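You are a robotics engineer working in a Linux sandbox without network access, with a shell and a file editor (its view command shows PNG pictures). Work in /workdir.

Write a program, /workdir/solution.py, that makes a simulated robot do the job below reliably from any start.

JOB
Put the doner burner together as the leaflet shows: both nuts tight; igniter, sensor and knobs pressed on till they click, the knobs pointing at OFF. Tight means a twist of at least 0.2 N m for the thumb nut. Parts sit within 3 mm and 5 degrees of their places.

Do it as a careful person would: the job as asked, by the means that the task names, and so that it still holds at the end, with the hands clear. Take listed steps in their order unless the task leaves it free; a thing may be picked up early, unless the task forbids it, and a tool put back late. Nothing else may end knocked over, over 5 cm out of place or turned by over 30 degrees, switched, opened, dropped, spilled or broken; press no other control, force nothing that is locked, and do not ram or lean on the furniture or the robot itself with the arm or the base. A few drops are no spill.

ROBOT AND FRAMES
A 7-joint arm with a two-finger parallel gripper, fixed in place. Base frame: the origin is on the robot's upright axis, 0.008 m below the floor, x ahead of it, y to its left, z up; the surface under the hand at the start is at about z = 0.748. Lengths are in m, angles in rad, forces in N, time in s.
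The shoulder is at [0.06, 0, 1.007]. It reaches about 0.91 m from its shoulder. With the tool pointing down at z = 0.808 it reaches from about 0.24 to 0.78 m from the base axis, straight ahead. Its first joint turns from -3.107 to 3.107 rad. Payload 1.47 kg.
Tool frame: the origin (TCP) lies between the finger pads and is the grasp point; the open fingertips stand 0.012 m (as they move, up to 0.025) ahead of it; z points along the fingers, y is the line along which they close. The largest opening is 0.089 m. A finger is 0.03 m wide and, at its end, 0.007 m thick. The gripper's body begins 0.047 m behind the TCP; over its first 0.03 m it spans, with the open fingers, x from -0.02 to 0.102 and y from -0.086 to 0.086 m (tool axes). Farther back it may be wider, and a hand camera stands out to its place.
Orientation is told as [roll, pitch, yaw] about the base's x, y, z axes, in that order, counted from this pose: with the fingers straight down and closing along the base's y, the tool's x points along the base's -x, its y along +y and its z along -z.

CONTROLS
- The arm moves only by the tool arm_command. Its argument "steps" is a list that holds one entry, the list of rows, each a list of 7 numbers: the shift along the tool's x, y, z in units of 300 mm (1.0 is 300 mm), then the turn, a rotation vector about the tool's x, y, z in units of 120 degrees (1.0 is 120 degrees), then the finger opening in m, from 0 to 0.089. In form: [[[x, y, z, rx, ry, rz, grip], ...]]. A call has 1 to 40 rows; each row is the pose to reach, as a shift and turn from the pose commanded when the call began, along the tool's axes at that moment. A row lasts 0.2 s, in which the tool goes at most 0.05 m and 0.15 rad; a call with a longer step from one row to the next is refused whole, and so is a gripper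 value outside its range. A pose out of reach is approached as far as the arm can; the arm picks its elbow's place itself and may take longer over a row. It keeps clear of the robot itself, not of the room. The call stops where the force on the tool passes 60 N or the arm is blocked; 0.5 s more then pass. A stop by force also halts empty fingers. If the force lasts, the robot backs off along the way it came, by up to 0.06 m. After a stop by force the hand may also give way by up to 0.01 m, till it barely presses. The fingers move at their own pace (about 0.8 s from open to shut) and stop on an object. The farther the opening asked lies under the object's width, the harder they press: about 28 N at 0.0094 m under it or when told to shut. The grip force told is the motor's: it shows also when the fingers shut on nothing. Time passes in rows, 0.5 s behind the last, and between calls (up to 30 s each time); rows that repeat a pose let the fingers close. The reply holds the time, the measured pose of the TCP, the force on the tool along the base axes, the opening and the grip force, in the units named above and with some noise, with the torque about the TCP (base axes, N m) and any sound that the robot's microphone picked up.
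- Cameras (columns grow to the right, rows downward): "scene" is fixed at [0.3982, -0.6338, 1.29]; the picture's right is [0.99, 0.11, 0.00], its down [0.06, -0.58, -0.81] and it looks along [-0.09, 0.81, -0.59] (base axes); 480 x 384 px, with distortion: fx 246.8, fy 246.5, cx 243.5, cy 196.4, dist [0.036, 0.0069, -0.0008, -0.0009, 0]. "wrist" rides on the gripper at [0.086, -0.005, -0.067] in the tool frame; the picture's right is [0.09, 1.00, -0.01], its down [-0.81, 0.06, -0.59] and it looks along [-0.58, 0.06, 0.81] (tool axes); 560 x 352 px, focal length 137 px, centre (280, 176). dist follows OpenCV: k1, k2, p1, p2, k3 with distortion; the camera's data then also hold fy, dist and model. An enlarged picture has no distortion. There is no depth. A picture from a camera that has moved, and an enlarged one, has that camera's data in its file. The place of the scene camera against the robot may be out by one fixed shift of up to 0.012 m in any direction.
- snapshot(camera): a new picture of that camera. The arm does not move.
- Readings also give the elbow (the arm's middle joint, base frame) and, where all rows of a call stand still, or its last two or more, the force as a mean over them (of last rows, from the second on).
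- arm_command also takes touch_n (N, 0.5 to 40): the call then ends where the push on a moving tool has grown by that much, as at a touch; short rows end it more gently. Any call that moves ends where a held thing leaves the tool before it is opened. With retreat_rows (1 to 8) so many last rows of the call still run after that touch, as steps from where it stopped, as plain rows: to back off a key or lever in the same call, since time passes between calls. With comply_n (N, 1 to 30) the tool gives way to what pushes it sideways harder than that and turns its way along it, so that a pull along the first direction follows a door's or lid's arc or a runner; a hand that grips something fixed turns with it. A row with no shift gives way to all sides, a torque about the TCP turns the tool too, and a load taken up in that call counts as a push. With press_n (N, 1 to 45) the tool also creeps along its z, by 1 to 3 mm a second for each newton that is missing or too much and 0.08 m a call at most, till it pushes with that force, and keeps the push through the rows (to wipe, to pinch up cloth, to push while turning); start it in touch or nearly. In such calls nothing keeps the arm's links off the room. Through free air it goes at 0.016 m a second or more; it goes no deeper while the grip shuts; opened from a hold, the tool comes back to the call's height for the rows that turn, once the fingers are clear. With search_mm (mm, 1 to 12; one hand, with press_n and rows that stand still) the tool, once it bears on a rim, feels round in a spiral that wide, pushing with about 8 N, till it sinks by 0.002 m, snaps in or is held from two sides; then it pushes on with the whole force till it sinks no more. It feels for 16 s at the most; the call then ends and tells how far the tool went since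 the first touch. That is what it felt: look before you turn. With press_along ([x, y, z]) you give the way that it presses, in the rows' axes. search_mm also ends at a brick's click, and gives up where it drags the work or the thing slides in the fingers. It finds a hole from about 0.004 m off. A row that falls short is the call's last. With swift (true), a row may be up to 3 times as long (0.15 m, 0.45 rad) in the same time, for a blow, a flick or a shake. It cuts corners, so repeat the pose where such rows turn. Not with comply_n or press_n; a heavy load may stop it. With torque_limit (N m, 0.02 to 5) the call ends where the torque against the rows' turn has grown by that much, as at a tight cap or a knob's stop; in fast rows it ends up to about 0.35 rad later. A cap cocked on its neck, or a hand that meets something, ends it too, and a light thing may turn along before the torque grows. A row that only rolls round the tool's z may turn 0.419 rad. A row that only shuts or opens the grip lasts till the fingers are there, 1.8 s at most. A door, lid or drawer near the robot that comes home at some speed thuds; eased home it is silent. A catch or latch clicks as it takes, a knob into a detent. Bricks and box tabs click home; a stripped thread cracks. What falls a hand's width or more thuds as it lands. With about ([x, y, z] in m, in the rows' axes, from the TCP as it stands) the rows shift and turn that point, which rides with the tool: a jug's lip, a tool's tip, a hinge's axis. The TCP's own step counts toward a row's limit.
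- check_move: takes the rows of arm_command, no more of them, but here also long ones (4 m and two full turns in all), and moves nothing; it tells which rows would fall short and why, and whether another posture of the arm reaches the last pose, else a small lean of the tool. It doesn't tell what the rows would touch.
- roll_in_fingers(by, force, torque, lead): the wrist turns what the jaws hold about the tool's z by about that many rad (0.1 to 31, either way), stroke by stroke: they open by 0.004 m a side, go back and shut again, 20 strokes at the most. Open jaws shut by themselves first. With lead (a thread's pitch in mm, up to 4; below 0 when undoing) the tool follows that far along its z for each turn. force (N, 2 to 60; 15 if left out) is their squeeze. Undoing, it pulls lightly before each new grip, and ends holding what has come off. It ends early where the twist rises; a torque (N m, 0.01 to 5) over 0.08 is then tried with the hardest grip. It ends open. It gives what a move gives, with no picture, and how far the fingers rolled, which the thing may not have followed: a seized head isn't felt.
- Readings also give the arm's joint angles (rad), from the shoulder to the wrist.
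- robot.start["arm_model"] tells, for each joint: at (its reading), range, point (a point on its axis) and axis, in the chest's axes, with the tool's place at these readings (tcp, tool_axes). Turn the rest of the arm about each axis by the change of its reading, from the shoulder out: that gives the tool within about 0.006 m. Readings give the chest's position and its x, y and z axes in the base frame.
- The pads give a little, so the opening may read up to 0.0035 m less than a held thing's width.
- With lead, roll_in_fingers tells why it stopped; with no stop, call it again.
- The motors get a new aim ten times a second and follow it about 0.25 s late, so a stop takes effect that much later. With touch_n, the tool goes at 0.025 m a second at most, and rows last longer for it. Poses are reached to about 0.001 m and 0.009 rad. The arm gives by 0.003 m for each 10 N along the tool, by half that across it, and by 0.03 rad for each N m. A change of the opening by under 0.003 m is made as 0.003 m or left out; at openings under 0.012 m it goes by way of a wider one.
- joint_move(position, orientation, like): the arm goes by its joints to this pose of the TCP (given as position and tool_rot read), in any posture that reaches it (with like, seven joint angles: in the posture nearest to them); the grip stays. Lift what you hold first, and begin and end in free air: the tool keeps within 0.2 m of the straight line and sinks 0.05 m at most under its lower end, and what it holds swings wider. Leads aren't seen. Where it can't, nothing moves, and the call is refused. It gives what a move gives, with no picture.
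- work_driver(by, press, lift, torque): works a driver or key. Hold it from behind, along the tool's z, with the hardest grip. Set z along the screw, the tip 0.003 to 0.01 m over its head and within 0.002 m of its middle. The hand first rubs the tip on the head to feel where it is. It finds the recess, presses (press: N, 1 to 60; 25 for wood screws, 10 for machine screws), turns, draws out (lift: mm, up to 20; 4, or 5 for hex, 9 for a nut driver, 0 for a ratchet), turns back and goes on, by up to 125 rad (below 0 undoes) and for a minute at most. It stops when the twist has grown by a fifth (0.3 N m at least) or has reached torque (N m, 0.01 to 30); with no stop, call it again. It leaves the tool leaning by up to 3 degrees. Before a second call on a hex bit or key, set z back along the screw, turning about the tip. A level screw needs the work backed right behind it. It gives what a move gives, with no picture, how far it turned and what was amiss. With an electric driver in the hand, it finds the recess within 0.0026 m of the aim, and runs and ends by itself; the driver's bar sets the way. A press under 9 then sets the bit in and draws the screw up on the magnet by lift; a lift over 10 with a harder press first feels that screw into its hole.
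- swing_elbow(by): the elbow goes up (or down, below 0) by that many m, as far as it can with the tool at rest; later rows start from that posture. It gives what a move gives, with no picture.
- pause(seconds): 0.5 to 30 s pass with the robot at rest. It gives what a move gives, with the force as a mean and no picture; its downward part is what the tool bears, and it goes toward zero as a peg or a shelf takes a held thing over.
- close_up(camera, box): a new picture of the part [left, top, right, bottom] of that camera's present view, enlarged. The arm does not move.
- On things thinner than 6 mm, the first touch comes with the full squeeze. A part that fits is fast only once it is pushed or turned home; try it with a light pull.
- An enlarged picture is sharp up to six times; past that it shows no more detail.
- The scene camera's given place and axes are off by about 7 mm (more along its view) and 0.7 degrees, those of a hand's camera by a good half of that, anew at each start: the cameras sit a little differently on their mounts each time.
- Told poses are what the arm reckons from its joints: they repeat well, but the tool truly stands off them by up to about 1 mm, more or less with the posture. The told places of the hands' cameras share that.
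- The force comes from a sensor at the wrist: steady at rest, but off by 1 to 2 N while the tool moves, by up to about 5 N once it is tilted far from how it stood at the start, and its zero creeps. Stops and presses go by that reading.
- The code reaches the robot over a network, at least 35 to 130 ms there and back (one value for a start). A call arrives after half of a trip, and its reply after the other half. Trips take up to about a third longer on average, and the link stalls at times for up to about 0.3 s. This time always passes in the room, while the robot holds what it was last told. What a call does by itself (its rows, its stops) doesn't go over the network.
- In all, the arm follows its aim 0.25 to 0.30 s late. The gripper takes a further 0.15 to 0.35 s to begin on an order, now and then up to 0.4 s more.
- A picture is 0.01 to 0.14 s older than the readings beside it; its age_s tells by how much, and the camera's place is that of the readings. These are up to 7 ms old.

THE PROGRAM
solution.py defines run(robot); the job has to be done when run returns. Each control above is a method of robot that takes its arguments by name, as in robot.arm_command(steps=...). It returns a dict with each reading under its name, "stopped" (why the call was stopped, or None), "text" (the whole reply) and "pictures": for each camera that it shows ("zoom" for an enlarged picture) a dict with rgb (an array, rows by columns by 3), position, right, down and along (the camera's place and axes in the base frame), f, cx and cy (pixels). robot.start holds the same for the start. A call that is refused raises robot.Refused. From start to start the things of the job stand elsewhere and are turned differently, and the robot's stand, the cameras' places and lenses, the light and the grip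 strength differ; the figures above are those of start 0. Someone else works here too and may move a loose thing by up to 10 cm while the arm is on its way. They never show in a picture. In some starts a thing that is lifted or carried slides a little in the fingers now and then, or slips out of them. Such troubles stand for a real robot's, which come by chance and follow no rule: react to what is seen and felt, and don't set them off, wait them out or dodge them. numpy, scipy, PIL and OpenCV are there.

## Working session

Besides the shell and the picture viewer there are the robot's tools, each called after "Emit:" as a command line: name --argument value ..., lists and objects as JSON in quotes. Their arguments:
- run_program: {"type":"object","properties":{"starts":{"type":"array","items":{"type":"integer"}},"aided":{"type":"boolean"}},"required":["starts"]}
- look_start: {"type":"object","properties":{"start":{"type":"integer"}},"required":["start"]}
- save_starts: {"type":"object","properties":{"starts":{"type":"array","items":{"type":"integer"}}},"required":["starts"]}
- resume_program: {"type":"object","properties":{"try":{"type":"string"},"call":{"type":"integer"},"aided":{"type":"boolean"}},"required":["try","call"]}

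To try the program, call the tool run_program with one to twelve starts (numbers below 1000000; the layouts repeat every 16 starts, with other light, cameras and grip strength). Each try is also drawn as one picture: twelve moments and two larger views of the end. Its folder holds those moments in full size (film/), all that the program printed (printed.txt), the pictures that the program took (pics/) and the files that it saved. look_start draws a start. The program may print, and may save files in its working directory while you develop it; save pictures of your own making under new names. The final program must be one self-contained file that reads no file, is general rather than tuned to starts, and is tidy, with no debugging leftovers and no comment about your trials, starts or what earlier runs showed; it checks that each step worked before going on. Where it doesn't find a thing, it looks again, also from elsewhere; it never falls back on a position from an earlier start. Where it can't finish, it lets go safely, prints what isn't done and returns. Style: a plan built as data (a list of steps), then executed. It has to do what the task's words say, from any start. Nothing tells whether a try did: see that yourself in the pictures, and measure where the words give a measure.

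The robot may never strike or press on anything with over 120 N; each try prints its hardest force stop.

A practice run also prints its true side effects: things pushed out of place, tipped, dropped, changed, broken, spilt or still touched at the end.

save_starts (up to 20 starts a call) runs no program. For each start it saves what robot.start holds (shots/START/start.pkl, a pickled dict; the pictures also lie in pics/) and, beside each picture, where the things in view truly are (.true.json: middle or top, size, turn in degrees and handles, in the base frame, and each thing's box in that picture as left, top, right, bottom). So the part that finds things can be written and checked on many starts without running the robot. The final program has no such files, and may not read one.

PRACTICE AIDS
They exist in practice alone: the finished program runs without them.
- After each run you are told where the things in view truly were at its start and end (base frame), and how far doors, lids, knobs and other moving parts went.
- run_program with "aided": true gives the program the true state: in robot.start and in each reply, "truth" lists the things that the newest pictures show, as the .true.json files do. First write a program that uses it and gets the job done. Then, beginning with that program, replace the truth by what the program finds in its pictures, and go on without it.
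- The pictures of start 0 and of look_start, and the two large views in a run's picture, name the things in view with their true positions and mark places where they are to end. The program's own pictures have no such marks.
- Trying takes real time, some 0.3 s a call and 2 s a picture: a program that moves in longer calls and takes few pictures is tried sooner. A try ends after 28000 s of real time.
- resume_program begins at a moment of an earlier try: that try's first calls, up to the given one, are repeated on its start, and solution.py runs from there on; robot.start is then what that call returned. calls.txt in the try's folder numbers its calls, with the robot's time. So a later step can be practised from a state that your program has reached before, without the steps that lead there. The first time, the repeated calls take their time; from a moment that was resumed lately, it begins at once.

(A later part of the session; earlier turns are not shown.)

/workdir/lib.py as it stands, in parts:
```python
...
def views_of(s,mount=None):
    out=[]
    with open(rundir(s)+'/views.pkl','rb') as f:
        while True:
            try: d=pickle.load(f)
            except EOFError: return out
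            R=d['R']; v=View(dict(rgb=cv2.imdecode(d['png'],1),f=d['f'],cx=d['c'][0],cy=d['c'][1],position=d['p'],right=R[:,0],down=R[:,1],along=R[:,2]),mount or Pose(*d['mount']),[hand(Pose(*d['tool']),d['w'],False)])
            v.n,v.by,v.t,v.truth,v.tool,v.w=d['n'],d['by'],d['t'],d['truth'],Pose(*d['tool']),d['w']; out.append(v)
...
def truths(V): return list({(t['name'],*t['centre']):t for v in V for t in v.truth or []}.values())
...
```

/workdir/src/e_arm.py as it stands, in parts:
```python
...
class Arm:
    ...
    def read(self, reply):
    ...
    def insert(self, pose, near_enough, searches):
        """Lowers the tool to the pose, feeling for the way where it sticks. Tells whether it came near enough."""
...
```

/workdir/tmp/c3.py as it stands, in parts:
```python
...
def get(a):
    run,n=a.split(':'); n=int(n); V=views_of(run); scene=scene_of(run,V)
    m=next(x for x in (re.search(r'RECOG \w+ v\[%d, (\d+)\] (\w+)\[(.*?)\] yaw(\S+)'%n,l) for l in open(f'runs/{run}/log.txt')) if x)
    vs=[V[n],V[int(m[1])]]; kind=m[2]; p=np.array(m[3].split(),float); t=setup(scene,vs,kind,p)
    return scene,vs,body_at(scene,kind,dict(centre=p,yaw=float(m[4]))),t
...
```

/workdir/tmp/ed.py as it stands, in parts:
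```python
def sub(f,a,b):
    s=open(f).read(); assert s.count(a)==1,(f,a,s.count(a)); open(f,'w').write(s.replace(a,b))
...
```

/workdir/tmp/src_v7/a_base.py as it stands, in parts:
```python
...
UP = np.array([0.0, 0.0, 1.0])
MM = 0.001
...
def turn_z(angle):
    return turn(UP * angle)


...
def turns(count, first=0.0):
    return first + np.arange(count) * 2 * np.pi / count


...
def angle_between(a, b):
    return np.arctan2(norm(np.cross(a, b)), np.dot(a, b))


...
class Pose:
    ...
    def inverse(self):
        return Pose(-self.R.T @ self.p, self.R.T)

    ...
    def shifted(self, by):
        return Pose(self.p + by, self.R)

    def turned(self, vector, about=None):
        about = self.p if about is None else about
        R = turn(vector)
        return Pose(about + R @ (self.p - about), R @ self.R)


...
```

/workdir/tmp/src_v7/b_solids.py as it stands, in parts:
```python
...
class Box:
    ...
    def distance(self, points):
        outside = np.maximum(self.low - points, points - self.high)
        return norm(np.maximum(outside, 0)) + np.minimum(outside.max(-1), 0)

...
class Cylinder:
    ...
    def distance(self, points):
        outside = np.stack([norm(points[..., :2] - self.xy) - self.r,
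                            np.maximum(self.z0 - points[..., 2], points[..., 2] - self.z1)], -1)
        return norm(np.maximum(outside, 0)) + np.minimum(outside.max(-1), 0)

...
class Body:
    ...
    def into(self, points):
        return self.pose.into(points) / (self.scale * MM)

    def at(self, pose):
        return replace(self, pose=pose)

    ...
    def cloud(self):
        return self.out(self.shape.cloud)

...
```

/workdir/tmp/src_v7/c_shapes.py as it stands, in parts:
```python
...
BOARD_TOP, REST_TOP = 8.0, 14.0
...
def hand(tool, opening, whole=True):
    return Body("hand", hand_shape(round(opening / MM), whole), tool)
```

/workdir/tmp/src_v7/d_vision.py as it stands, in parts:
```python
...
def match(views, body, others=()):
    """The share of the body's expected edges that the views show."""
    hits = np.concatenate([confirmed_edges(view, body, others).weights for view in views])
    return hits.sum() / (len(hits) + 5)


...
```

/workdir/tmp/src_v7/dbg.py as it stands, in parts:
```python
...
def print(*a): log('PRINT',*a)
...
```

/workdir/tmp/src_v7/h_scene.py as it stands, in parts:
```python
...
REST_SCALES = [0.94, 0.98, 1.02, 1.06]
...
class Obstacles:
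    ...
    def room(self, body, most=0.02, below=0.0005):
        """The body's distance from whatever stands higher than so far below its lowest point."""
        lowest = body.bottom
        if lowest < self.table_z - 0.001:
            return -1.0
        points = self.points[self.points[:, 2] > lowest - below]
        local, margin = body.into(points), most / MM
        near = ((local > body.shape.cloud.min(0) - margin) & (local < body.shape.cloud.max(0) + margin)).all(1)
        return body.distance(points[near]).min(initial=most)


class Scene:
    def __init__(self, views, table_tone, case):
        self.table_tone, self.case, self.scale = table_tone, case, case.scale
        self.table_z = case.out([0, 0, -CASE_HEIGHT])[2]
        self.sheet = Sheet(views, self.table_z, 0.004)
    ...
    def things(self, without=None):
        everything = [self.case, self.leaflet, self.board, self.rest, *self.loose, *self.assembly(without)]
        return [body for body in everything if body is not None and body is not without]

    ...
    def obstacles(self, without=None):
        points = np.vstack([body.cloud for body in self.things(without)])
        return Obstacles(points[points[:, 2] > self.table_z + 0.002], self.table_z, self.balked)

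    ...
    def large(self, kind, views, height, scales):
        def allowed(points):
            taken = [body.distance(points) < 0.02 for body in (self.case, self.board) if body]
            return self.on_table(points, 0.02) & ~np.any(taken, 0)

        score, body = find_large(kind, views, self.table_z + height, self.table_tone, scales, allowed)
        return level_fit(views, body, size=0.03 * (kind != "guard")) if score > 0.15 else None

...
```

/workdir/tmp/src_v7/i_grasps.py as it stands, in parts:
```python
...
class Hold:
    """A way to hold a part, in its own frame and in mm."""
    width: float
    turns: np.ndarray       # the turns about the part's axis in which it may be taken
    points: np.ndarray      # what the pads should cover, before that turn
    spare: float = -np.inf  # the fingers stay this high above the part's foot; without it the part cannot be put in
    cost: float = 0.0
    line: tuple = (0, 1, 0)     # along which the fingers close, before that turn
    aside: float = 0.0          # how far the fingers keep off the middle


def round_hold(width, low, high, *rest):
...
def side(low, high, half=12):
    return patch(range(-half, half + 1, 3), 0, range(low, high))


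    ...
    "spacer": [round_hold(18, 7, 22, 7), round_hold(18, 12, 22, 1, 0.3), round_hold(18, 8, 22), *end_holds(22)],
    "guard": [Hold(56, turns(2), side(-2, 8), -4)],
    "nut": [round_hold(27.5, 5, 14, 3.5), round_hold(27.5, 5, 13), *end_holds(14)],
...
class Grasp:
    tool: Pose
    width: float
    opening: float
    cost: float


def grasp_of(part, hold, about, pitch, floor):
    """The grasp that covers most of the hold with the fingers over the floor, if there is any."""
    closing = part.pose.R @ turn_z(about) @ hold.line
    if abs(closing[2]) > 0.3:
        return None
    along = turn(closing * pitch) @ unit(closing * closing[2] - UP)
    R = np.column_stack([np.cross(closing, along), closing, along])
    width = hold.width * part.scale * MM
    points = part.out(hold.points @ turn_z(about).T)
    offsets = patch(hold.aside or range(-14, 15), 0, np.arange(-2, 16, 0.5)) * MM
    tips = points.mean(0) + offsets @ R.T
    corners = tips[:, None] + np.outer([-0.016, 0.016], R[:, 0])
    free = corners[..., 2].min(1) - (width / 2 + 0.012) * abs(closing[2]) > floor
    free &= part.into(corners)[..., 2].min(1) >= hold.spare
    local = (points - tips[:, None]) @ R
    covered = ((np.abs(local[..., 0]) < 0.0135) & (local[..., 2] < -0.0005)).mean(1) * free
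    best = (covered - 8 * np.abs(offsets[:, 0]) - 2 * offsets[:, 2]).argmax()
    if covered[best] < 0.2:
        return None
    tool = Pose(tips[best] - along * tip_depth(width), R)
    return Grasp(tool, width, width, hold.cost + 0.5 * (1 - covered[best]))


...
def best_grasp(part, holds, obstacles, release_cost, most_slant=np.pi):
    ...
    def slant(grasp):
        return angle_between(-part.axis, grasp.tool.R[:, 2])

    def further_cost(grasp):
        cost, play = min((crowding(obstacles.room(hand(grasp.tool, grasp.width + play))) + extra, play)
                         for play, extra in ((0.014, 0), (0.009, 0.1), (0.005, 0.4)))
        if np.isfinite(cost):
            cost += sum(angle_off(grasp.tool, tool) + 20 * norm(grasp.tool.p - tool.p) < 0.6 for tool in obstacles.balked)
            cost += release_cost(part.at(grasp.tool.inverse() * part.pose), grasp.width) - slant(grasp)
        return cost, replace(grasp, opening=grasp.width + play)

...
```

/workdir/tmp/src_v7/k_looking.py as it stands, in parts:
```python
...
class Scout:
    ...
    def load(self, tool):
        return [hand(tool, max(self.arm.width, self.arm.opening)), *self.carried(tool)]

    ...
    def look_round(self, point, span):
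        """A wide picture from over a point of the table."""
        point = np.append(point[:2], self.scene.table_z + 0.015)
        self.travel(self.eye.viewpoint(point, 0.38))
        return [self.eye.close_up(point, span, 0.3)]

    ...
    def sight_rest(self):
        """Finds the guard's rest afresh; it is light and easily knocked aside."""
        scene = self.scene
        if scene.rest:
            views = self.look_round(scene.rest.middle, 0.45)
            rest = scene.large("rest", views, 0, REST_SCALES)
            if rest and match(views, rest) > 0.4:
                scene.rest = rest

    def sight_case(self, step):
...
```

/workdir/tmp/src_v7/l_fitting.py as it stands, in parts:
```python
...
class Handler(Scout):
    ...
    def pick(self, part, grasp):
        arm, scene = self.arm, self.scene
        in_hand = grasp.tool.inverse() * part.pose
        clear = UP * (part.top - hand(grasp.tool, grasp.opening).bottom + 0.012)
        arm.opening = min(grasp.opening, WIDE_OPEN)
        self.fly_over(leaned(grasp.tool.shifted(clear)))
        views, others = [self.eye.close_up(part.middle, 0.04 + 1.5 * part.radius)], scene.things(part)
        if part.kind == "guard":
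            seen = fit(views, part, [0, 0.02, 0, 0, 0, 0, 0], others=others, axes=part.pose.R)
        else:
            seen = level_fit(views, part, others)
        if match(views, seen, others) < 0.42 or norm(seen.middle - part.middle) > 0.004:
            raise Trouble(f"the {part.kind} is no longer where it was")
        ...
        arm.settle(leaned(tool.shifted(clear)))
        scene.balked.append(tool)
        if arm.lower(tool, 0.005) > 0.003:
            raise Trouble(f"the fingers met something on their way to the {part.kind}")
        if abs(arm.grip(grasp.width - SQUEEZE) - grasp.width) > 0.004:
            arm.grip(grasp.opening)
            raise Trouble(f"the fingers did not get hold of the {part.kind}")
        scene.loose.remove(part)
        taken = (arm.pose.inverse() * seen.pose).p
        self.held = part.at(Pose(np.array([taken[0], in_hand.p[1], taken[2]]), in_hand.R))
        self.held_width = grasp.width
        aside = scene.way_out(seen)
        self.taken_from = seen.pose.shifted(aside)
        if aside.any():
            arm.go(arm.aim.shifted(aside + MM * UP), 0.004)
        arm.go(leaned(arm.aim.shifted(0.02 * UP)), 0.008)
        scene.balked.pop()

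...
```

```bash
cd /workdir && cat tmp/ed.py tmp/v.py tmp/c3.py; cat src/c_shapes.py
```

```text
def sub(f,a,b):
    s=open(f).read(); assert s.count(a)==1,(f,a,s.count(a)); open(f,'w').write(s.replace(a,b))
def between(f,a,b,new):
    s=open(f).read(); i=s.index(a); j=s.index(b,i) if b else len(s); open(f,'w').write(s[:i]+new+s[j:])
A,B,C,D,E,F,G,H,I,J,K,L,M=sorted(__import__('glob').glob('/workdir/src/[a-y]_*.py'))
import sys; sys.path.insert(0,'/workdir')
from lib import *
# v.py out cols run:n,n,n run:n
ims=[]
for a in sys.argv[3:]:
    r,ns=a.split(':'); V=views_of(r)
    for n in ns.split(','):
        im=img(V[int(n)]).copy(); cv2.putText(im,f'{r[4:]} {n} {V[int(n)].by}',(4,14),0,0.45,(0,255,255)); ims.append(im)
c=int(sys.argv[2])
while len(ims)%c: ims.append(ims[0]*0)
cv2.imwrite(sys.argv[1],np.vstack([np.hstack(ims[i:i+c]) for i in range(0,len(ims),c)]))
import sys; sys.path.insert(0,'/workdir/tmp')
from b17 import *
def get(a):
    run,n=a.split(':'); n=int(n); V=views_of(run); scene=scene_of(run,V)
    m=next(x for x in (re.search(r'RECOG \w+ v\[%d, (\d+)\] (\w+)\[(.*?)\] yaw(\S+)'%n,l) for l in open(f'runs/{run}/log.txt')) if x)
    vs=[V[n],V[int(m[1])]]; kind=m[2]; p=np.array(m[3].split(),float); t=setup(scene,vs,kind,p)
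    return scene,vs,body_at(scene,kind,dict(centre=p,yaw=float(m[4]))),t
if __name__=='__main__':
  for a in '024_start49:35 024_start49:71 024_start56:29 024_start56:65 024_start56:70'.split():
    scene,vs,g,t=get(a); others=[b for b in scene.things() if b is not scene.board]; b=body_at(scene,'tile',t)
    e,f=best_of((evidence(vs,f,others),f) for s in patch([-1,0,1],[-1,0,1],[-1.5,0,1.5]) for f in [fit(vs,b.at(b.pose.shifted(s*MM)),[.002,.002,.002,0,0,.02,0],(1,0.7,0.7),others)])
    print(a,'%.2f'%e,(t['centre']-f.middle)*1000,(f.bottom-scene.table_z)*1000,scene.scale)


# ---------------------------------------------------------------- the things of the job
# The case's frame: origin in the middle of its top, x toward the gas inlet, y toward the tiles.

CASE_HEIGHT, STUD_TOP, SOCKET_TOP, STEM_TOP, RIM_TOP = 44.0, 46.0, 14.0, 16.0, 3.6
POCKETS = [(-105, 35), (-35, 35), (35, 35), (105, 35)]
STUDS = [(-162, 35), (162, 35)]
SOCKETS = [(-70, -10), (70, -10)]
DIALS = [(-125, -36), (125, -36)]
BOARD_TOP, REST_TOP = 8.0, 14.0


def case_shape():
    solids = [Box(-178.1, 178.1, -73.4, 74.6, -CASE_HEIGHT, 0, "top"),
              Box(-141.5, 141.5, 8.4, 61.6, 0, RIM_TOP, ""), Box(178, 204, -44, -28, -30, -14, "")]
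    marks = [rect_samples(-54.8, 54.8, -67.7, -28.4, 0, 2, -1)]
    marks += [rect_samples(-141.5, 141.5, 8.4, 61.6, z, 2.5, -1) for z in (0, RIM_TOP)]
    for stud, socket, dial in zip(STUDS, SOCKETS, DIALS):
        solids += [Cylinder(3.8, 0, STUD_TOP - 0.8, *stud), Cylinder(7.85, 0, SOCKET_TOP, *socket),
                   Cylinder(6.5, 0, 5, *dial, ""), Cylinder(2.8, 5, STEM_TOP - 0.3, *dial, "top sides")]
        marks += [ring_samples(*dial, 0, 33.5, 3), ring_samples(*socket, SOCKET_TOP, 3.3, 1.5, -1)]
    return Shape(solids, marks, step=2.0, grain=6.0)


def guard_shape():
    frame = [(147.6, 176, -28, 28), (-176, -147.6, -28, 28), (-149, 149, 25, 28), (-149, 149, -28, -25)]
    marks = [line_samples((x + side, -23, 5.6), (x + side, 23, 5.6), 11)
             for x in 14.95 * np.arange(-9, 10) for side in (-1.15, 1.15)]
    marks += [line_samples((x, -25, 7.8), (x, 25, 7.8), 0.8) for x in (-176, -147.6, 147.6, 176)]
    marks += [ring_samples(x, 0, 7.8, 4.6, 0.5) for x, _ in STUDS]
    solids = [Box(*extent, 0.5, 7.8, "top bottom") for extent in frame] + [Box(-149, 149, -26, 26, 3, 5.6, "")]
    return Shape(solids, marks, step=6.0)


def probe_shape(tip_radius, tip_top):
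    return Shape([Cylinder(3, 0, 13, edges="bottom sides"), Cylinder(6, 11.8, 36),
                  Cylinder(3.5, 36, 38.5, edges=""), Cylinder(tip_radius, 38.5, tip_top, edges="top sides")],
                 step=1.0, grain=3.0)


def board_shape():
    posts = [Cylinder(3.2, BOARD_TOP, 16, x, 42, "") for x in (-86, -30)]
    posts += [Cylinder(7, BOARD_TOP, 22, x, 42, "top") for x in (28, 85)]
    return Shape([Box(-114.5, 114.5, -74.5, 74.5, 0, BOARD_TOP - 0.4, "top")] + posts,
                 [ring_samples(x, 42, 22, 3.6, 1.0, -1) for x in (28, 85)], step=4.0, grain=5.0)


SHAPES = {
    "case": case_shape(),
    "board": board_shape(),
    "rest": Shape([Box(99, 111, -36, 36, 0, REST_TOP, "top"), Box(-111, -99, -36, 36, 0, REST_TOP, "top"),
                   Box(-100, 100, -7, 7, 0, 4, "top")], step=3.0),
    "guard": guard_shape(),
    "tile": Shape([Box(-32.4, 32.4, -22.4, 22.4, 0.4, 12.5)], step=2.0),
    "igniter": probe_shape(1.33, 49.5),
    "sensor": probe_shape(2.3, 48.5),
    "spacer": Shape([Cylinder(8.9, 0.2, 21.8)], [ring_samples(0, 0, 21.8, 5.3, 1.5, -1),
                                                 ring_samples(0, 0, 0.2, 5.3, 1.5, 1)], 1.2, 3.0, dark=True),
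    "nut": Shape([Cylinder(13.45, 4, 14), Cylinder(8, 0, 4, edges="bottom sides")],
                 [ring_samples(0, 0, 14, 4.4, 0.8, -1), ring_samples(0, 0, 0, 5.3, 0.8, 1)], 1.3, 3.0),
    "knob": Shape([Cylinder(19, 0, 11.4), Box(-5.4, 5.4, -17.4, 17.4, 10.4, 26.8)],
                  [rect_samples(-1.42, 1.42, 2.9, 16.2, 28, 0.6, 1)], dark=True),
}


# ---------------------------------------------------------------- the hand

def tip_depth(opening):
    """How far the fingertips stand ahead of the TCP; they swing on links."""
    return np.sqrt(0.055 ** 2 - (opening / 2 - 0.0092) ** 2) - 0.0304


def mirrored(x0, x1, y0, y1, z0, z1):
    return [Box(x0, x1, y0, y1, z0, z1), Box(x0, x1, -y1, -y0, z0, z1)]


def finger_outline(opening):
    """The ends of the fingers as the hand camera sees them."""
    y, z = opening / MM / 2, tip_depth(opening) / MM - 1.8
    shape = Shape(mirrored(-14.3, 13.5, y, y + 1.1, z - 34, z + 1) + mirrored(-16.8, 16.1, y + 1, y + 6.9, z - 34, z),
                  step=0.7, grain=20, dark=True)
    shape.fixed = shape.fixed[shape.fixed[:, 2] > z - 14]
    return shape


@lru_cache(maxsize=256)
def hand_shape(opening_mm, whole):
    """The room that the fingers and the gripper take; whole: with the camera and the wrist."""
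    y, z = opening_mm / 2, tip_depth(opening_mm * MM) / MM
    solids = (mirrored(-16, 16, y, y + 7, z - 18, z) + mirrored(-16.5, 16.5, y, y + 12, z - 36, z - 18)
              + mirrored(-19, 19, y, y + 24, z - 52, z - 36) + mirrored(-19, 19, min(y, 12), y + 42, -47, z - 52)
              + [Box(-30, 30, -86, 86, -77, -47)])
    if whole:
        solids += [Box(30, 104, -32, 32, -115, -47), Box(-45, 60, -62, 62, -300, -77)]
    return Shape(solids, grain=300)


def hand(tool, opening, whole=True):
    return Body("hand", hand_shape(round(opening / MM), whole), tool)
```

```bash
cd /workdir && python3 tmp/v.py tmp/o.png 3 034_start80:54,58,62,66,70,74 034_start79:76,77,78 && ./ctx 034_start80 "passed its limit" 14 3 1 200
```

```text
 t392.3 lower<pick [ 0.5239 -0.0743 0.7825] y0.23 l0.64 q3 0.33 q7 0.68 F [-0.2 -0.3 1.9] T [ 0.05 0.04 -0.01] w57.8 1 stopped in row 5: TOUCH
 t393.4 lower<pick [ 0.5235 -0.0742 0.7826] y0.23 l0.65 q3 0.31 q7 0.65 F [ 0. -0.5 2. ] T [0.04 0.06 0.01] w57.8 0 stopped in row 2: TOUCH
PRINT sensor: the fingers met something on their way to the sensor
 t395.9 rise<free_hand [ 0.5234 -0.074 0.8884] y0.23 l0.65 q3 0.39 q7 1.56 F [ 0. -0.4 0.5] T [ 0. 0.03 -0.01] w57.4 0
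 t402.1 go<fly_over [0.4639 0.1431 1.0712] y-2.81 l0.00 q3 0.47 q7 -0.07 F [-0.1 0. -0.2] T [ 0. -0.02 0.01] w57.4 0
 match sight_rest v[72] 0.59 rest[0.4715 0.1475 0.7542] yaw111 tilt0 
 REST rest[0.4715 0.1475 0.7542] yaw111 tilt0 [([0.473, 0.146, 0.755], -69.0)]
STEP sensor cpu107
 t405.6 go<fly_over [ 0.5297 -0.0712 0.8541] y2.18 l0.01 q3 0.27 q7 0.85 F [-0.1 0.3 -0.4] T [-0.03 -0.03 0. ] w57.4 0
 t408.7 go<fly_over [ 0.527 -0.0733 0.854 ] y-2.50 l0.00 q3 0.47 q7 -0.71 F [-0.3 0. -0.4] T [ 0. -0.05 0.02] w57.4 0
 RECOG inspect v[73, 74] sensor[ 0.5295 -0.0736 0.7527] yaw-167 tilt90 -> sensor[ 0.5296 -0.0734 0.7525] yaw-168 tilt90 0.87 TRUE d[ 0.4 -0.6 0.5] yaw-168 tilt90
 PICK sensor[ 0.5296 -0.0734 0.7525] yaw-168 tilt90 lean30 roll1.0 play9
 t422.0 go<fly_over [ 0.5309 -0.0821 0.8485] y1.79 l0.52 q3 0.24 q7 0.77 F [ 0.5 0.1 -0.3] T [0.01 0.07 0.04] w20.5 0
 match pick v[75] 0.84 sensor[ 0.5296 -0.0729 0.7525] yaw-167 tilt90 TRUE d[ 0.4 -1.1 0.5] yaw-168 tilt90
 t423.6 go<settle [ 0.5303 -0.082 0.8053] y1.80 l0.52 q3 0.23 q7 0.73 F [ 0.5 -0.6 0.6] T [0.05 0.05 0.02] w20.5 0 stops so far: 1, the hardest at 60 N stopped in row 3: the force on the tool passed i
PRINT sensor: the arm was stopped (stopped in row 3: the force on the tool passed its limit at 60 N (the readings are from after the stop); the commanded pose is now the measured one)
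 t425.4 rise<free_hand [ 0.5304 -0.0826 0.892 ] y1.79 l0.52 q3 0.23 q7 0.80 F [ 0.4 0. -0.4] T [0.04 0.08 0.03] w20.5 0 stops so far: 1, the hardest at 60 N
 t429.2 go<fly_over [0.4631 0.1451 1.0712] y-2.80 l0.00 q3 0.52 q7 -0.09 F [ 0.3 -0.1 -0.3] T [0.01 0.03 0.01] w20.5 0 stops so far: 1, the hardest at 60 N
```

View /workdir/tmp/o.png

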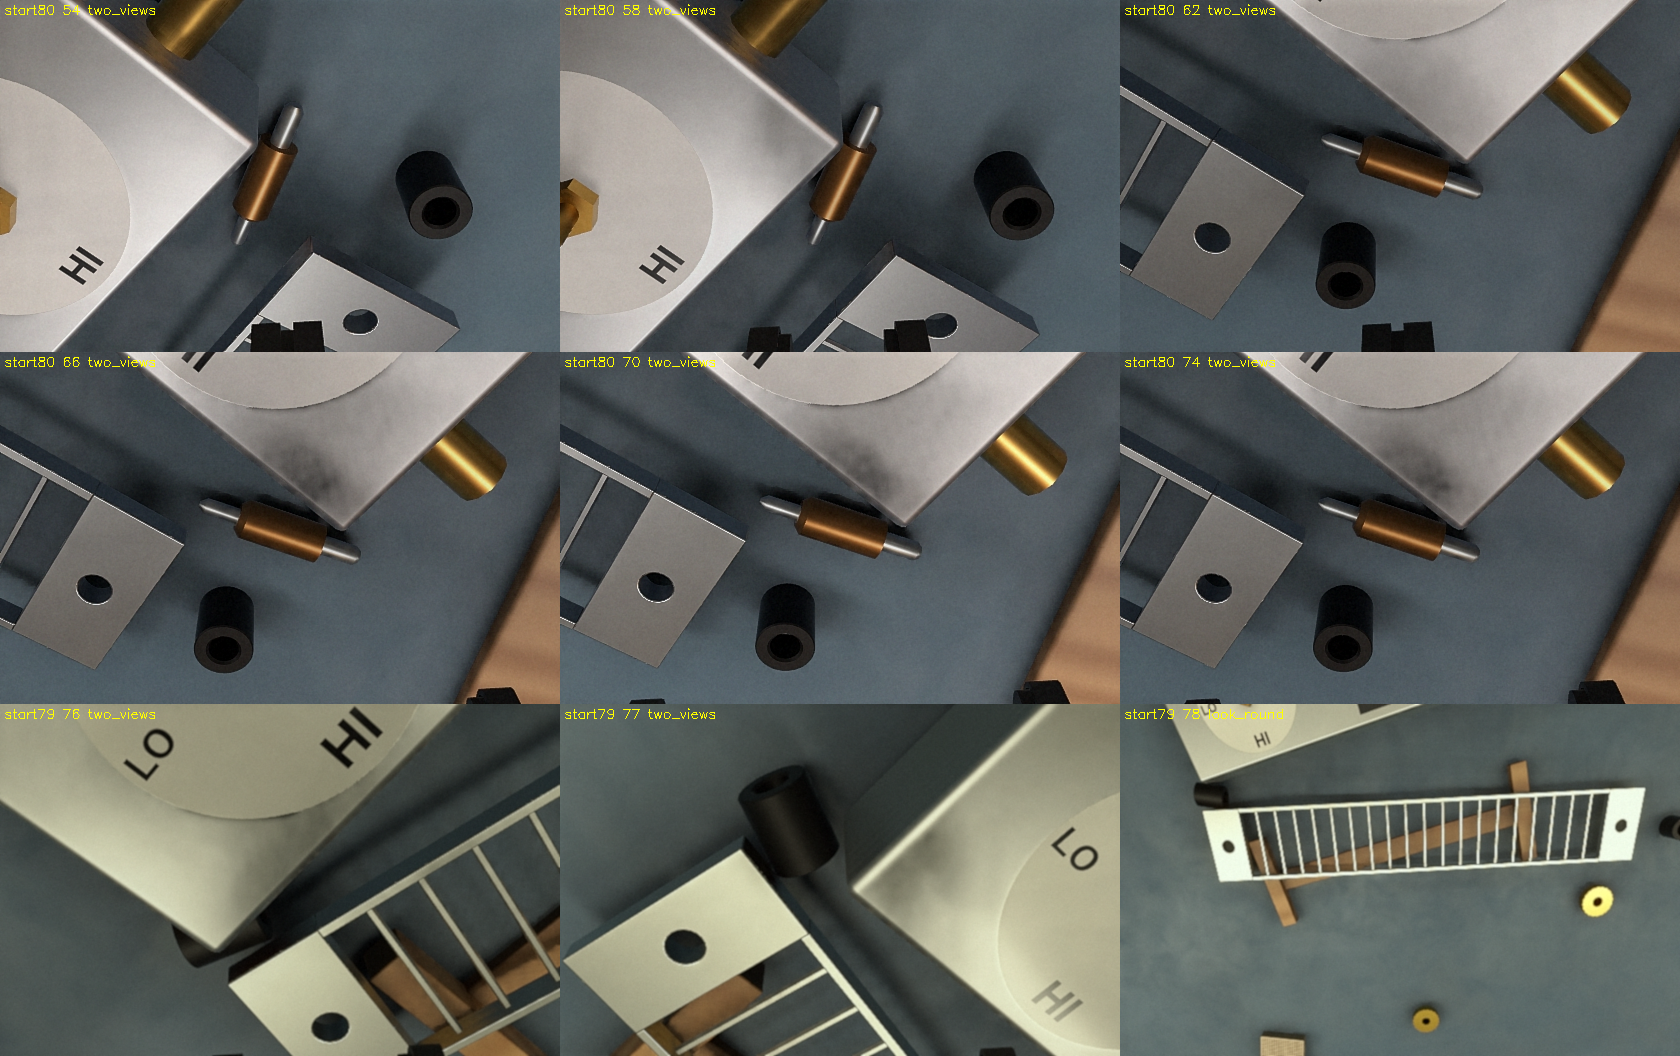

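```bash
cd /workdir && python3 - <<'E'
import pickle
f=open('runs/034_start80/views.pkl','rb'); last={}
while True:
    try: d=pickle.load(f)
    except EOFError: break
    for t in d['truth'] or []:
        if t['name'] in('burner case','burner guard','guard rest'):
            k=(tuple(t['centre']),t['yaw'],t['tilt'])
            if last.get(t['name'])!=k and d['n']<85: print(d['n'],d['by'],round(d['t']),t['name'],k)
            last[t['name']]=k
E
./ctx 034_start80 "PRINT DRAG sensor" 2 12 1 200; grep -n "match sight_case" runs/034_start80/log.txt | head -5 | cut -c1-200
```

```text
0 sweep 6 burner case ((0.644, 0.073, 0.79), -98.0, 0)
0 sweep 6 burner guard ((0.483, 0.131, 0.766), -83.0, 3)
1 sweep 8 guard rest ((0.467, 0.154, 0.755), -66.0, 0)
53 look_round 250 burner guard ((0.495, 0.115, 0.761), -91.0, 5)
53 look_round 250 guard rest ((0.472, 0.143, 0.755), -69.0, 0)
57 look_round 282 burner guard ((0.496, 0.116, 0.761), -91.0, 5)
64 look_round 343 burner guard ((0.495, 0.117, 0.766), -90.0, 3)
64 look_round 343 guard rest ((0.472, 0.144, 0.755), -69.0, 0)
68 look_round 366 burner guard ((0.494, 0.116, 0.766), -90.0, 3)
68 look_round 366 guard rest ((0.473, 0.145, 0.755), -69.0, 0)
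72 look_round 402 burner guard ((0.494, 0.117, 0.766), -90.0, 3)
72 look_round 402 guard rest ((0.473, 0.146, 0.755), -69.0, 0)
80 look_round 455 guard rest ((0.473, 0.146, 0.755), -70.0, 0)
 t230.7 go<fly_over [ 0.5448 -0.0535 0.8726] y-2.45 l0.00 q3 -0.07 q7 -0.81 F [ 0. 0. -0.1] T [ 0.01 0.01 -0.01] w17.9 0
 RECOG inspect v[51, 52] sensor[ 0.5469 -0.0538 0.7702] yaw0 tilt0 -> sensor[ 0.5409 -0.0318 0.7528] yaw-167 tilt91 0.91 TRUE d[ 0.1 -0.2 0.2] yaw12 tilt90
PRINT DRAG sensor[ 0.5409 -0.0318 0.7528] yaw-167 tilt91
 t237.7 go<fly_over [ 0.5409 -0.0313 0.8473] y-1.83 l0.00 q3 0.01 q7 -1.38 F [ 0.1 -0.3 -0.1] T [ 0.04 0.01 -0.01] w0.0 21
 t238.7 go<travel [ 0.5414 -0.0319 0.7955] y-1.83 l0.00 q3 0.01 q7 -1.38 F [ 0.7 -0.3 0.5] T [0.04 0.07 0. ] w0.0 22
 t241.1 lower<drag [ 0.5415 -0.0318 0.7832] y-1.83 l0.00 q3 0.01 q7 -1.38 F [-0.3 0. 1.8] T [0.02 0.01 0. ] w0.0 22 stopped in row 9: TOUCH
 t242.2 lower<drag [ 0.541 -0.0318 0.7833] y-1.83 l0.00 q3 0.01 q7 -1.37 F [0. 0. 1.8] T [ 0.01 0.03 -0.01] w0.0 22 stopped in row 3: TOUCH
 t245.4 drag<shift [ 0.5323 -0.0534 0.7828] y-1.83 l0.00 q3 0.01 q7 -1.43 F [-0.9 2.2 6.1] T [ 0.09 0. -0.01] w0.0 22
 t246.7 drag<shift [ 0.5307 -0.0545 0.7999] y-1.83 l0.00 q3 0.00 q7 -1.43 F [-0.1 -0.1 -0.4] T [ 0.03 -0.02 -0.01] w0.0 22
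 t247.7 go<fly_over [ 0.5311 -0.0546 0.8435] y-1.83 l0.00 q3 0.01 q7 -1.43 F [ 0.2 -0.3 0.1] T [ 0.06 0.02 -0.01] w0.0 22
 t249.7 go<fly_over [0.457 0.1524 1.0677] y-2.78 l0.01 q3 0.26 q7 -0.03 F [ 0.4 0. -0.7] T [ 0.01 0.06 -0.01] w0.0 22
 match sight_rest v[53] 0.69 rest[0.4718 0.143 0.7543] yaw111 tilt0 
 REST rest[0.4718 0.143 0.7543] yaw111 tilt0 [([0.472, 0.143, 0.755], -69.0)]
 t253.1 go<fly_over [ 0.5301 -0.0536 0.8518] y2.22 l0.00 q3 0.05 q7 0.81 F [ 0. -0.2 -0.1] T [0.03 0. 0. ] w0.0 22
 t256.3 go<fly_over [ 0.527 -0.0565 0.8522] y-2.46 l0.01 q3 0.17 q7 -0.77 F [ 0.1 0.1 -0.3] T [ 0. 0. -0.02] w0.0 21
74:    match sight_case v[42] 0.66 case[0.6441 0.0728 0.7895] yaw-98 tilt0 TRUE d[-0.1  0.2  0.5] yaw-98 tilt0
86:    match sight_case v[46] 0.76 case[0.6442 0.0728 0.7895] yaw-98 tilt0 TRUE d[-0.2  0.2  0.5] yaw-98 tilt0
304:    match sight_case v[95] 0.59 case[0.6449 0.0725 0.7895] yaw-97 tilt0 TRUE d[-0.9  0.5  0.5] yaw-98 tilt0
315:    match sight_case v[99] 0.65 case[0.644  0.0734 0.7895] yaw-98 tilt0 TRUE d[ 0.  -0.4  0.5] yaw-98 tilt0
377:    match sight_case v[111] 0.68 case[0.6434 0.0713 0.7895] yaw-98 tilt0 TRUE d[0.6 1.7 0.5] yaw-98 tilt0
```

```bash
cd /workdir && cat tmp/b17.py | head -50; cat > tmp/q.py <<'E'
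import sys; sys.path.insert(0,'/workdir/tmp')
from c3 import *
scene,vs,g,t=get('034_start80:73')
V=views_of('034_start80'); v=V[75]
tool=Pose(np.array([0.5303,-0.082,0.8053]),v.tool.R if hasattr(v.tool,'R') else v.tool[1])
print(tool.R)
for dz in (0,-0.005,-0.01,-0.02,-0.03):
  h=hand(tool.shifted(dz*UP),0.0205)
  for b in scene.things():
    d=h.distance(b.cloud); i=d.argmin()
    if d[i]<0.02: print(dz,b.kind,b.middle,d[i].round(4),h.into(b.cloud[i]))
  print('bottom',h.bottom-scene.table_z)
E
python3 tmp/q.py; python3 tmp/v.py tmp/o.png 2 034_start80:72,75,76,53
```

```text
"""replay RECOG lines with the current recognise; scene from truth"""
import os; os.environ['OMP_NUM_THREADS']='1'; os.environ['OPENBLAS_NUM_THREADS']='1'
import sys,re; sys.path.insert(0,'/workdir')
from lib import *
from multiprocessing import Pool
cv2.setNumThreads(1)
np.set_printoptions(precision=1,suppress=True,linewidth=200)
only=os.environ.get('K'); hard=os.environ.get('HARD')
def setup(scene,vs,kind,p):
    t=true_near(vs,kind,p); T={(u['name'],*np.round(u['centre'],2)):u for u in truths(vs)}.values()
    if t and norm(t['centre']-p)>0.09: t=None
    scene.loose=[body_at(scene,NAMES[u['name']],u) for u in T if NAMES[u['name']] in HOLDS and (not t or norm(np.subtract(u['centre'],t['centre']))>0.005)]
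    c=true_near(vs,'case',p)
    if c: scene.case=scene.case.at(scene.case.pose.shifted((c['centre']-scene.case.middle)*[1,1,0]))
    return t
def one(run):
    V=views_of(run); scene=scene_of(run,V); out=[]; S=[]
    for l in open(f'runs/{run}/log.txt'):
        m=re.search(r'RECOG \w+ v\[(\d+), (\d+)\] (\w+)\[(.*?)\] yaw(\S+) tilt\S+ -> (\S+)',l)
        if not m or only and m[3] not in only: continue
        vs=[V[int(m[1])],V[int(m[2])]]; kind=m[3]; p=np.array(m[4].split(),float)
        t=setup(scene,vs,kind,p); g=body_at(scene,kind,dict(centre=p,yaw=float(m[5])))
        easy=t and t['tilt']<3 and norm(t['centre']-p)<0.006
        if hard and easy: continue
        t0=time.time(); sc,r=scene.recognise(vs,g); dt=time.time()-t0
        if not t or sc<0.3: out.append(f"{run} {m[1]} {kind} true {t and (t['centre']-p)*1000} tilt {t and t['tilt']} found {sc or 0:.2f} {dt:.0f}s"); continue
        e=(t['centre']-r.middle)*1000; tl=np.degrees(angle_between(r.axis,UP))
        if easy: S.append((kind,sc*100,dt))
        if norm(e)>3 or min(abs(tl-x) for x in [t['tilt']]+[180-t['tilt']]*(kind in('tile','spacer')))>2.5+2*(not easy) or sc<0.64: out.append(f"{run} {m[1]} {kind} {sc:.2f} e{e} tilt {tl:.0f}/{t['tilt']} off {norm(t['centre']-p)*1000:.0f} {dt:.0f}s")
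    return out,S
if __name__=='__main__':
  R={}
  with Pool(2) as p:
    for out,S in p.imap(one,[a.split('/')[-1] for a in sys.argv[1:]]):
        if out: print('\n'.join(out),flush=True)
        for k,*x in S: R.setdefault(k,[]).append(x)
  for k,v in R.items(): print(k,len(v),np.min(v,0),np.median(v,0),np.max(v,0))
[[ 0.2 -1.  -0.1]
 [-0.8 -0.2  0.5]
 [-0.5 -0.  -0.9]]
0 case [0.6 0.1 0.8] 0.0071 [ 10.4 -24.   25.8]
0 spacer [ 0.5 -0.1  0.8] 0.0142 [11.3 26.3 35.4]
bottom 0.028330218210529057
-0.005 case [0.6 0.1 0.8] 0.0064 [  2.7 -24.5  12.5]
-0.005 guard [0.5 0.1 0.8] 0.0192 [-14.4   7.1  43.6]
-0.005 spacer [ 0.5 -0.1  0.8] 0.0112 [ 8.8 26.1 31. ]
bottom 0.023330218210529052
-0.01 case [0.6 0.1 0.8] 0.0031 [  0.2 -24.6   8.1]
-0.01 guard [0.5 0.1 0.8] 0.015 [-16.8   7.   39.3]
-0.01 spacer [ 0.5 -0.1  0.8] 0.0087 [ 3.9 25.  28.1]
bottom 0.018330218210529048
-0.02 case [0.6 0.1 0.8] 0.0028 [ -2.2 -24.8   4. ]
-0.02 board [ 0.6 -0.2  0.8] 0.0188 [113.   33.3 -30.5]
-0.02 guard [0.5 0.1 0.8] 0.009 [-21.8   6.7  30.6]
-0.02 spacer [ 0.5 -0.1  0.8] 0.0077 [-3.6 24.7 20.9]
bottom 0.008330218210529039
-0.03 case [0.6 0.1 0.8] 0.0014 [ -8.  -30.5 -10. ]
-0.03 board [ 0.6 -0.2  0.8] 0.0088 [108.   33.  -39.2]
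-0.03 guard [0.5 0.1 0.8] 0.0088 [-23.4   6.6  27.9]
-0.03 spacer [ 0.5 -0.1  0.8] 0.0044 [-3.7 25.4  9.4]
bottom -0.0016697817894709699
```

View /workdir/tmp/o.png

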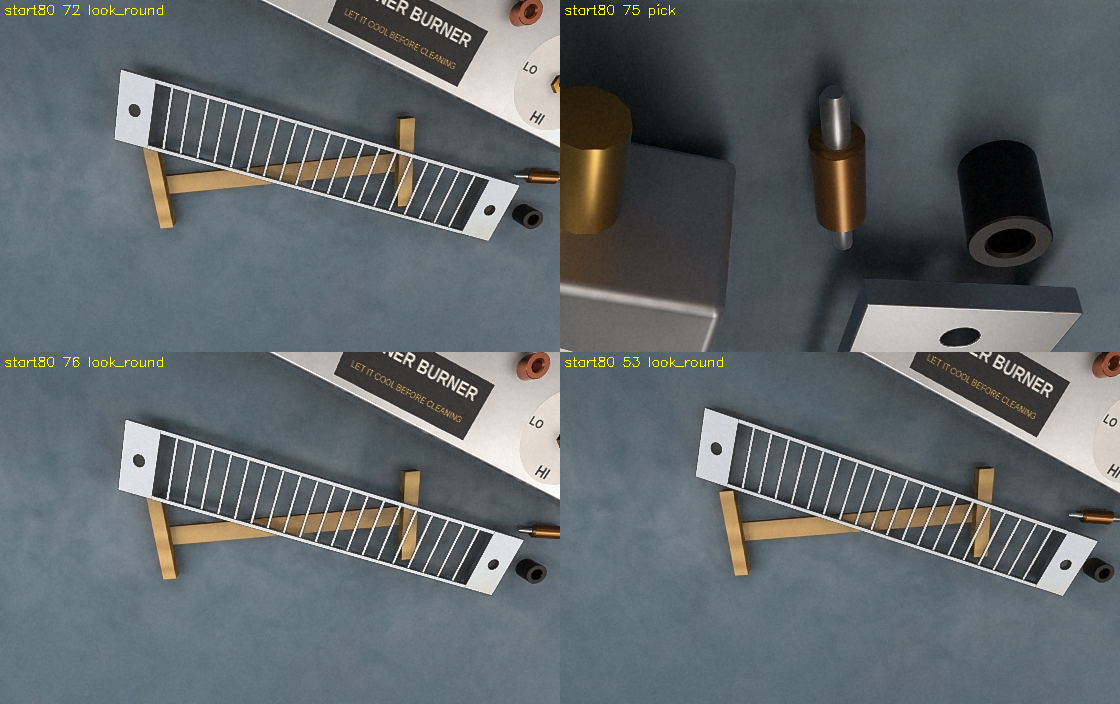

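```bash
cd /workdir && cat > tmp/q.py <<'E'
import sys; sys.path.insert(0,'/workdir/tmp')
from c3 import *
np.set_printoptions(precision=3)
scene,vs,g,t=get('034_start80:73')
V=views_of('034_start80'); v=V[75]
tool=Pose(np.array([0.5303,-0.082,0.8013]),v.tool.R if hasattr(v.tool,'R') else v.tool[1])
h=hand(tool,0.0205)
print(tool.R, scene.table_z)
for b in scene.things():
    L=h.into(b.cloud); m=(np.abs(L[:,1])<100)&(L[:,0]<130)&(L[:,0]>-40)
    if m.any():
        L=L[m]; print(b.kind,b.middle,L[np.argsort(L[:,2])[:3]].round(0).tolist())
for u in truths(V[:16]): 
    if u['centre'][1]<-0.05: print(u['name'],u['centre'],u['size'] if 'size' in u else '')
E
python3 tmp/q.py | sort -u; grep -n -B3 -A3 "limit at 60" runs/034_start80/calls.txt | cut -c1-300 | head -20
```

```text
 [-0.499 -0.03  -0.866]] 0.7471705279026469
 [-0.844 -0.211  0.493]
[[ 0.198 -0.977 -0.08 ]
board [ 0.585 -0.248  0.758] [[130.0, 42.0, -22.0], [130.0, 37.0, -22.0], [128.0, 61.0, -21.0]]
case [0.644 0.073 0.789] [[27.0, -98.0, 2.0], [26.0, -93.0, 3.0], [24.0, -88.0, 4.0]]
flame sensor [0.641, -0.277, 0.779] [0.011, 0.011, 0.048]
gas knob [0.54, -0.276, 0.769] [0.036, 0.036, 0.027]
gas knob [0.576, -0.343, 0.769] [0.036, 0.036, 0.027]
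guard [0.494 0.117 0.766] [[-13.0, 4.0, 44.0], [-14.0, 7.0, 44.0], [-15.0, 11.0, 45.0]]
parts board [0.585, -0.248, 0.758] [0.218, 0.142, 0.021]
spacer [ 0.496 -0.077  0.758] [[13.0, 33.0, 30.0], [12.0, 36.0, 30.0], [12.0, 31.0, 30.0]]
spacer [0.496, -0.077, 0.758] [0.017, 0.017, 0.021]
spark igniter [0.623, -0.317, 0.779] [0.011, 0.011, 0.048]
thumb nut [0.405, -0.324, 0.754] [0.027, 0.027, 0.013]
thumb nut [0.748, -0.321, 0.754] [0.027, 0.027, 0.013]
```

```bash
cd /workdir && grep -n "def in_fingers" -A14 src/*.py && python3 - <<'E'
exec(open('/workdir/tmp/ed.py').read())
sub(I,'''    aside: float = 0.0          # how far the fingers keep off the middle
''','''    aside: float = 0.0          # how far the fingers keep off the middle
    bank: float = 0.0           # by how much the pads are to turn the part about its x as they close, in rad
''')
sub(I,'''    "guard": [Hold(56, turns(2), side(-2, 8), -4)],''','''    "guard": [Hold(56, turns(2), side(-2, 8), -4 - 12 * abs(bank), 3 * abs(bank), bank=bank)
              for bank in (0, -0.15, 0.15, -0.3, 0.3)],''')
sub(I,'''    tool: Pose
    width: float
    opening: float
''','''    tool: Pose
    held: Body      # the part in the tool's frame, once it is gripped
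    width: float
    opening: float
''')
sub(I,'''    closing = part.pose.R @ turn_z(about) @ hold.line
''','''    if hold.bank:
        part = part.at(part.pose.turned(hold.bank * part.pose.R[:, 0], part.middle))
    closing = part.pose.R @ turn_z(about) @ hold.line
''')
sub(I,'''    return Grasp(tool, width, width, hold.cost + 0.5 * (1 - covered[best]))''','''    return Grasp(tool, part.at(tool.inverse() * part.pose), width, width, hold.cost + 0.5 * (1 - covered[best]))''')
sub(I,'''release_cost(part.at(grasp.tool.inverse() * part.pose), grasp.width)''','''release_cost(grasp.held, grasp.width)''')
sub(I,'''        return angle_between(-part.axis, grasp.tool.R[:, 2])''','''        return angle_between(-grasp.held.axis, UP)''')
sub(L,'''        taken = (arm.pose.inverse() * seen.pose).p
        self.held = part.at(Pose(np.array([taken[0], in_hand.p[1], taken[2]]), in_hand.R))
''','''        off_aim = (arm.pose.into(seen.pose.p) - in_hand.p) * [1, 0, 1]
        self.held = part.at(grasp.held.pose.shifted(off_aim))
''')
sub(L,'''        clear = UP * (part.top - hand(grasp.tool, grasp.opening).bottom + 0.012)
''','''        clear = UP * scene.obstacles().lift_clear(hand(grasp.tool, grasp.opening), part.top + 0.012)
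''')
sub(H,'''        return body.distance(points[near]).min(initial=most)
''','''        return body.distance(points[near]).min(initial=most)

    def lift_clear(self, body, height):
        """How far the body has to rise to be over that height and well away from everything."""
        lifts = height - body.bottom + np.arange(0, 0.05, 0.008)
        return next((lift for lift in lifts if self.room(body.at(body.pose.shifted(lift * UP))) > 0.01), lifts[-1])
''')
sub(K,'''        """Finds the guard's rest afresh; it is light and easily knocked aside."""
        scene = self.scene
        if scene.rest:
            views = self.look_round(scene.rest.middle, 0.45)
            rest = scene.large("rest", views, 0, REST_SCALES)
            if rest and match(views, rest) > 0.4:
                scene.rest = rest
''','''        """Finds the guard's rest afresh, and the guard on it; they are light and easily knocked aside."""
        scene = self.scene
        if not scene.rest:
            return
        views = self.look_round(scene.rest.middle, 0.55)
        rest = scene.large("rest", views, 0, REST_SCALES)
        if rest and match(views, rest) > 0.4:
            scene.rest = rest
        for n, known in enumerate(scene.loose):
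            guard = known.kind == "guard" and scene.large("guard", views, REST_TOP * MM, [scene.scale])
            if guard and match(views, guard) > max(match(views, known), 0.4):
                scene.loose[n] = guard
''')
E
cat src/b_solids.py | sed -n 95,175p
```

```text
src/f_search.py:154:def in_fingers(view, part, tool):
src/f_search.py-155-    """Where a held part is, which may have slid down the fingers or tipped between them."""
src/f_search.py-156-    pads = tool.out([0, 0, 0.015])
src/f_search.py-157-
src/f_search.py-158-    def merit(body):
src/f_search.py-159-        moved = body.pose * part.pose.inverse()
src/f_search.py-160-        slid = np.abs((moved.out(pads) - pads) @ tool.R)
src/f_search.py-161-        return match([view], body) - slid @ [40, 0, 8] - 0.7 * norm(turn_vector(moved.R))
src/f_search.py-162-
src/f_search.py-163-    tips = np.linspace(-0.18, 0.18, 13 if part.kind == "guard" else 5)
src/f_search.py-164-    starts = [part.at(part.pose.turned(tool.R[:, 1] * tip, pads).shifted(tool.R @ slide * MM))
src/f_search.py-165-              for tip in tips for slide in patch([-2.5, 0, 2.5], 0, range(0, 13, 3))]
src/f_search.py-166-    spread = [0.0003, 0.001, 0.002, 0.01, 0.03, 0.01, 0]
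src/f_search.py-167-    return max((fit([view], body, spread, (2.5, 1.5, 1, 0.7), axes=tool.R) for body in starts), key=merit)
src/f_search.py-168-

class Shape:
    """A union of solids with marks (prints, holes) on it. A dark shape shows no creases."""

    def __init__(self, solids, marks=(), step=1.5, grain=4.0, dark=False):
        self.solids, self.step, self.dark = solids, step, dark
        self.fixed = np.vstack([e for solid in solids for e in solid.fixed_edges(step)] + [np.zeros((0, 7))])
        self.marks = np.vstack([*marks, np.zeros((0, 7))])
        self.cloud = np.vstack([solid.surface(grain) for solid in solids])
        self.cloud = self.cloud[self.distance(self.cloud) > -0.1]
        self.middle = (self.cloud.min(0) + self.cloud.max(0)) / 2
        self.radius = norm(self.cloud - self.middle).max()
        self.width = np.ptp(self.cloud[:, 1])

    def hides(self, points, eye, margin):
        hidden = np.zeros(points.shape[:-1], bool)
        for solid in self.solids:
            near, far = solid.crossing(points, eye - points, margin)
            hidden |= (far > near) & (far > 0) & (near < 1)
        return hidden

    def visible_edges(self, eye):
        samples = np.vstack([self.fixed] + [e for s in self.solids for e in s.contour(eye, self.step)])
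        if self.dark:
            left = 0.3 * unit(np.cross(eye - samples[:, :3], samples[:, 3:6]))
            covered = [self.hides(2 * (samples[:, :3] + side * left) - eye, eye, 0) for side in (-1, 1)]
            samples[:, 6] = covered[0].astype(float) - covered[1]
            samples = samples[samples[:, 6] != 0]
        samples = np.vstack([samples, self.marks])
        return samples[~self.hides(samples[:, :3], eye, -0.15)]

    def distance(self, points):
        return np.min([solid.distance(points) for solid in self.solids], 0)


@dataclass(frozen=True, eq=False)
class Body:
    """A shape of a given size at a pose."""
    kind: str
    shape: Shape
    pose: Pose
    scale: float = 1.0

    def out(self, points):
        return self.pose.out(np.asarray(points, float) * (self.scale * MM))

    def into(self, points):
        return self.pose.into(points) / (self.scale * MM)

    def at(self, pose):
        return replace(self, pose=pose)

    def distance(self, points):
        return self.shape.distance(self.into(points)) * self.scale * MM

    def hides(self, points, eye, margin=1.0):
        return self.shape.hides(self.into(points), self.into(eye), margin)

    @property
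    def middle(self):
        return self.out(self.shape.middle)

    @property
    def radius(self):
        return self.shape.radius * self.scale * MM

    @property
    def cloud(self):
        return self.out(self.shape.cloud)

    @property
    def bottom(self):
        return self.cloud[:, 2].min()

    @property
    def top(self):
        return self.cloud[:, 2].max()

    @property
    def axis(self):
        return self.pose.R[:, 2]
```

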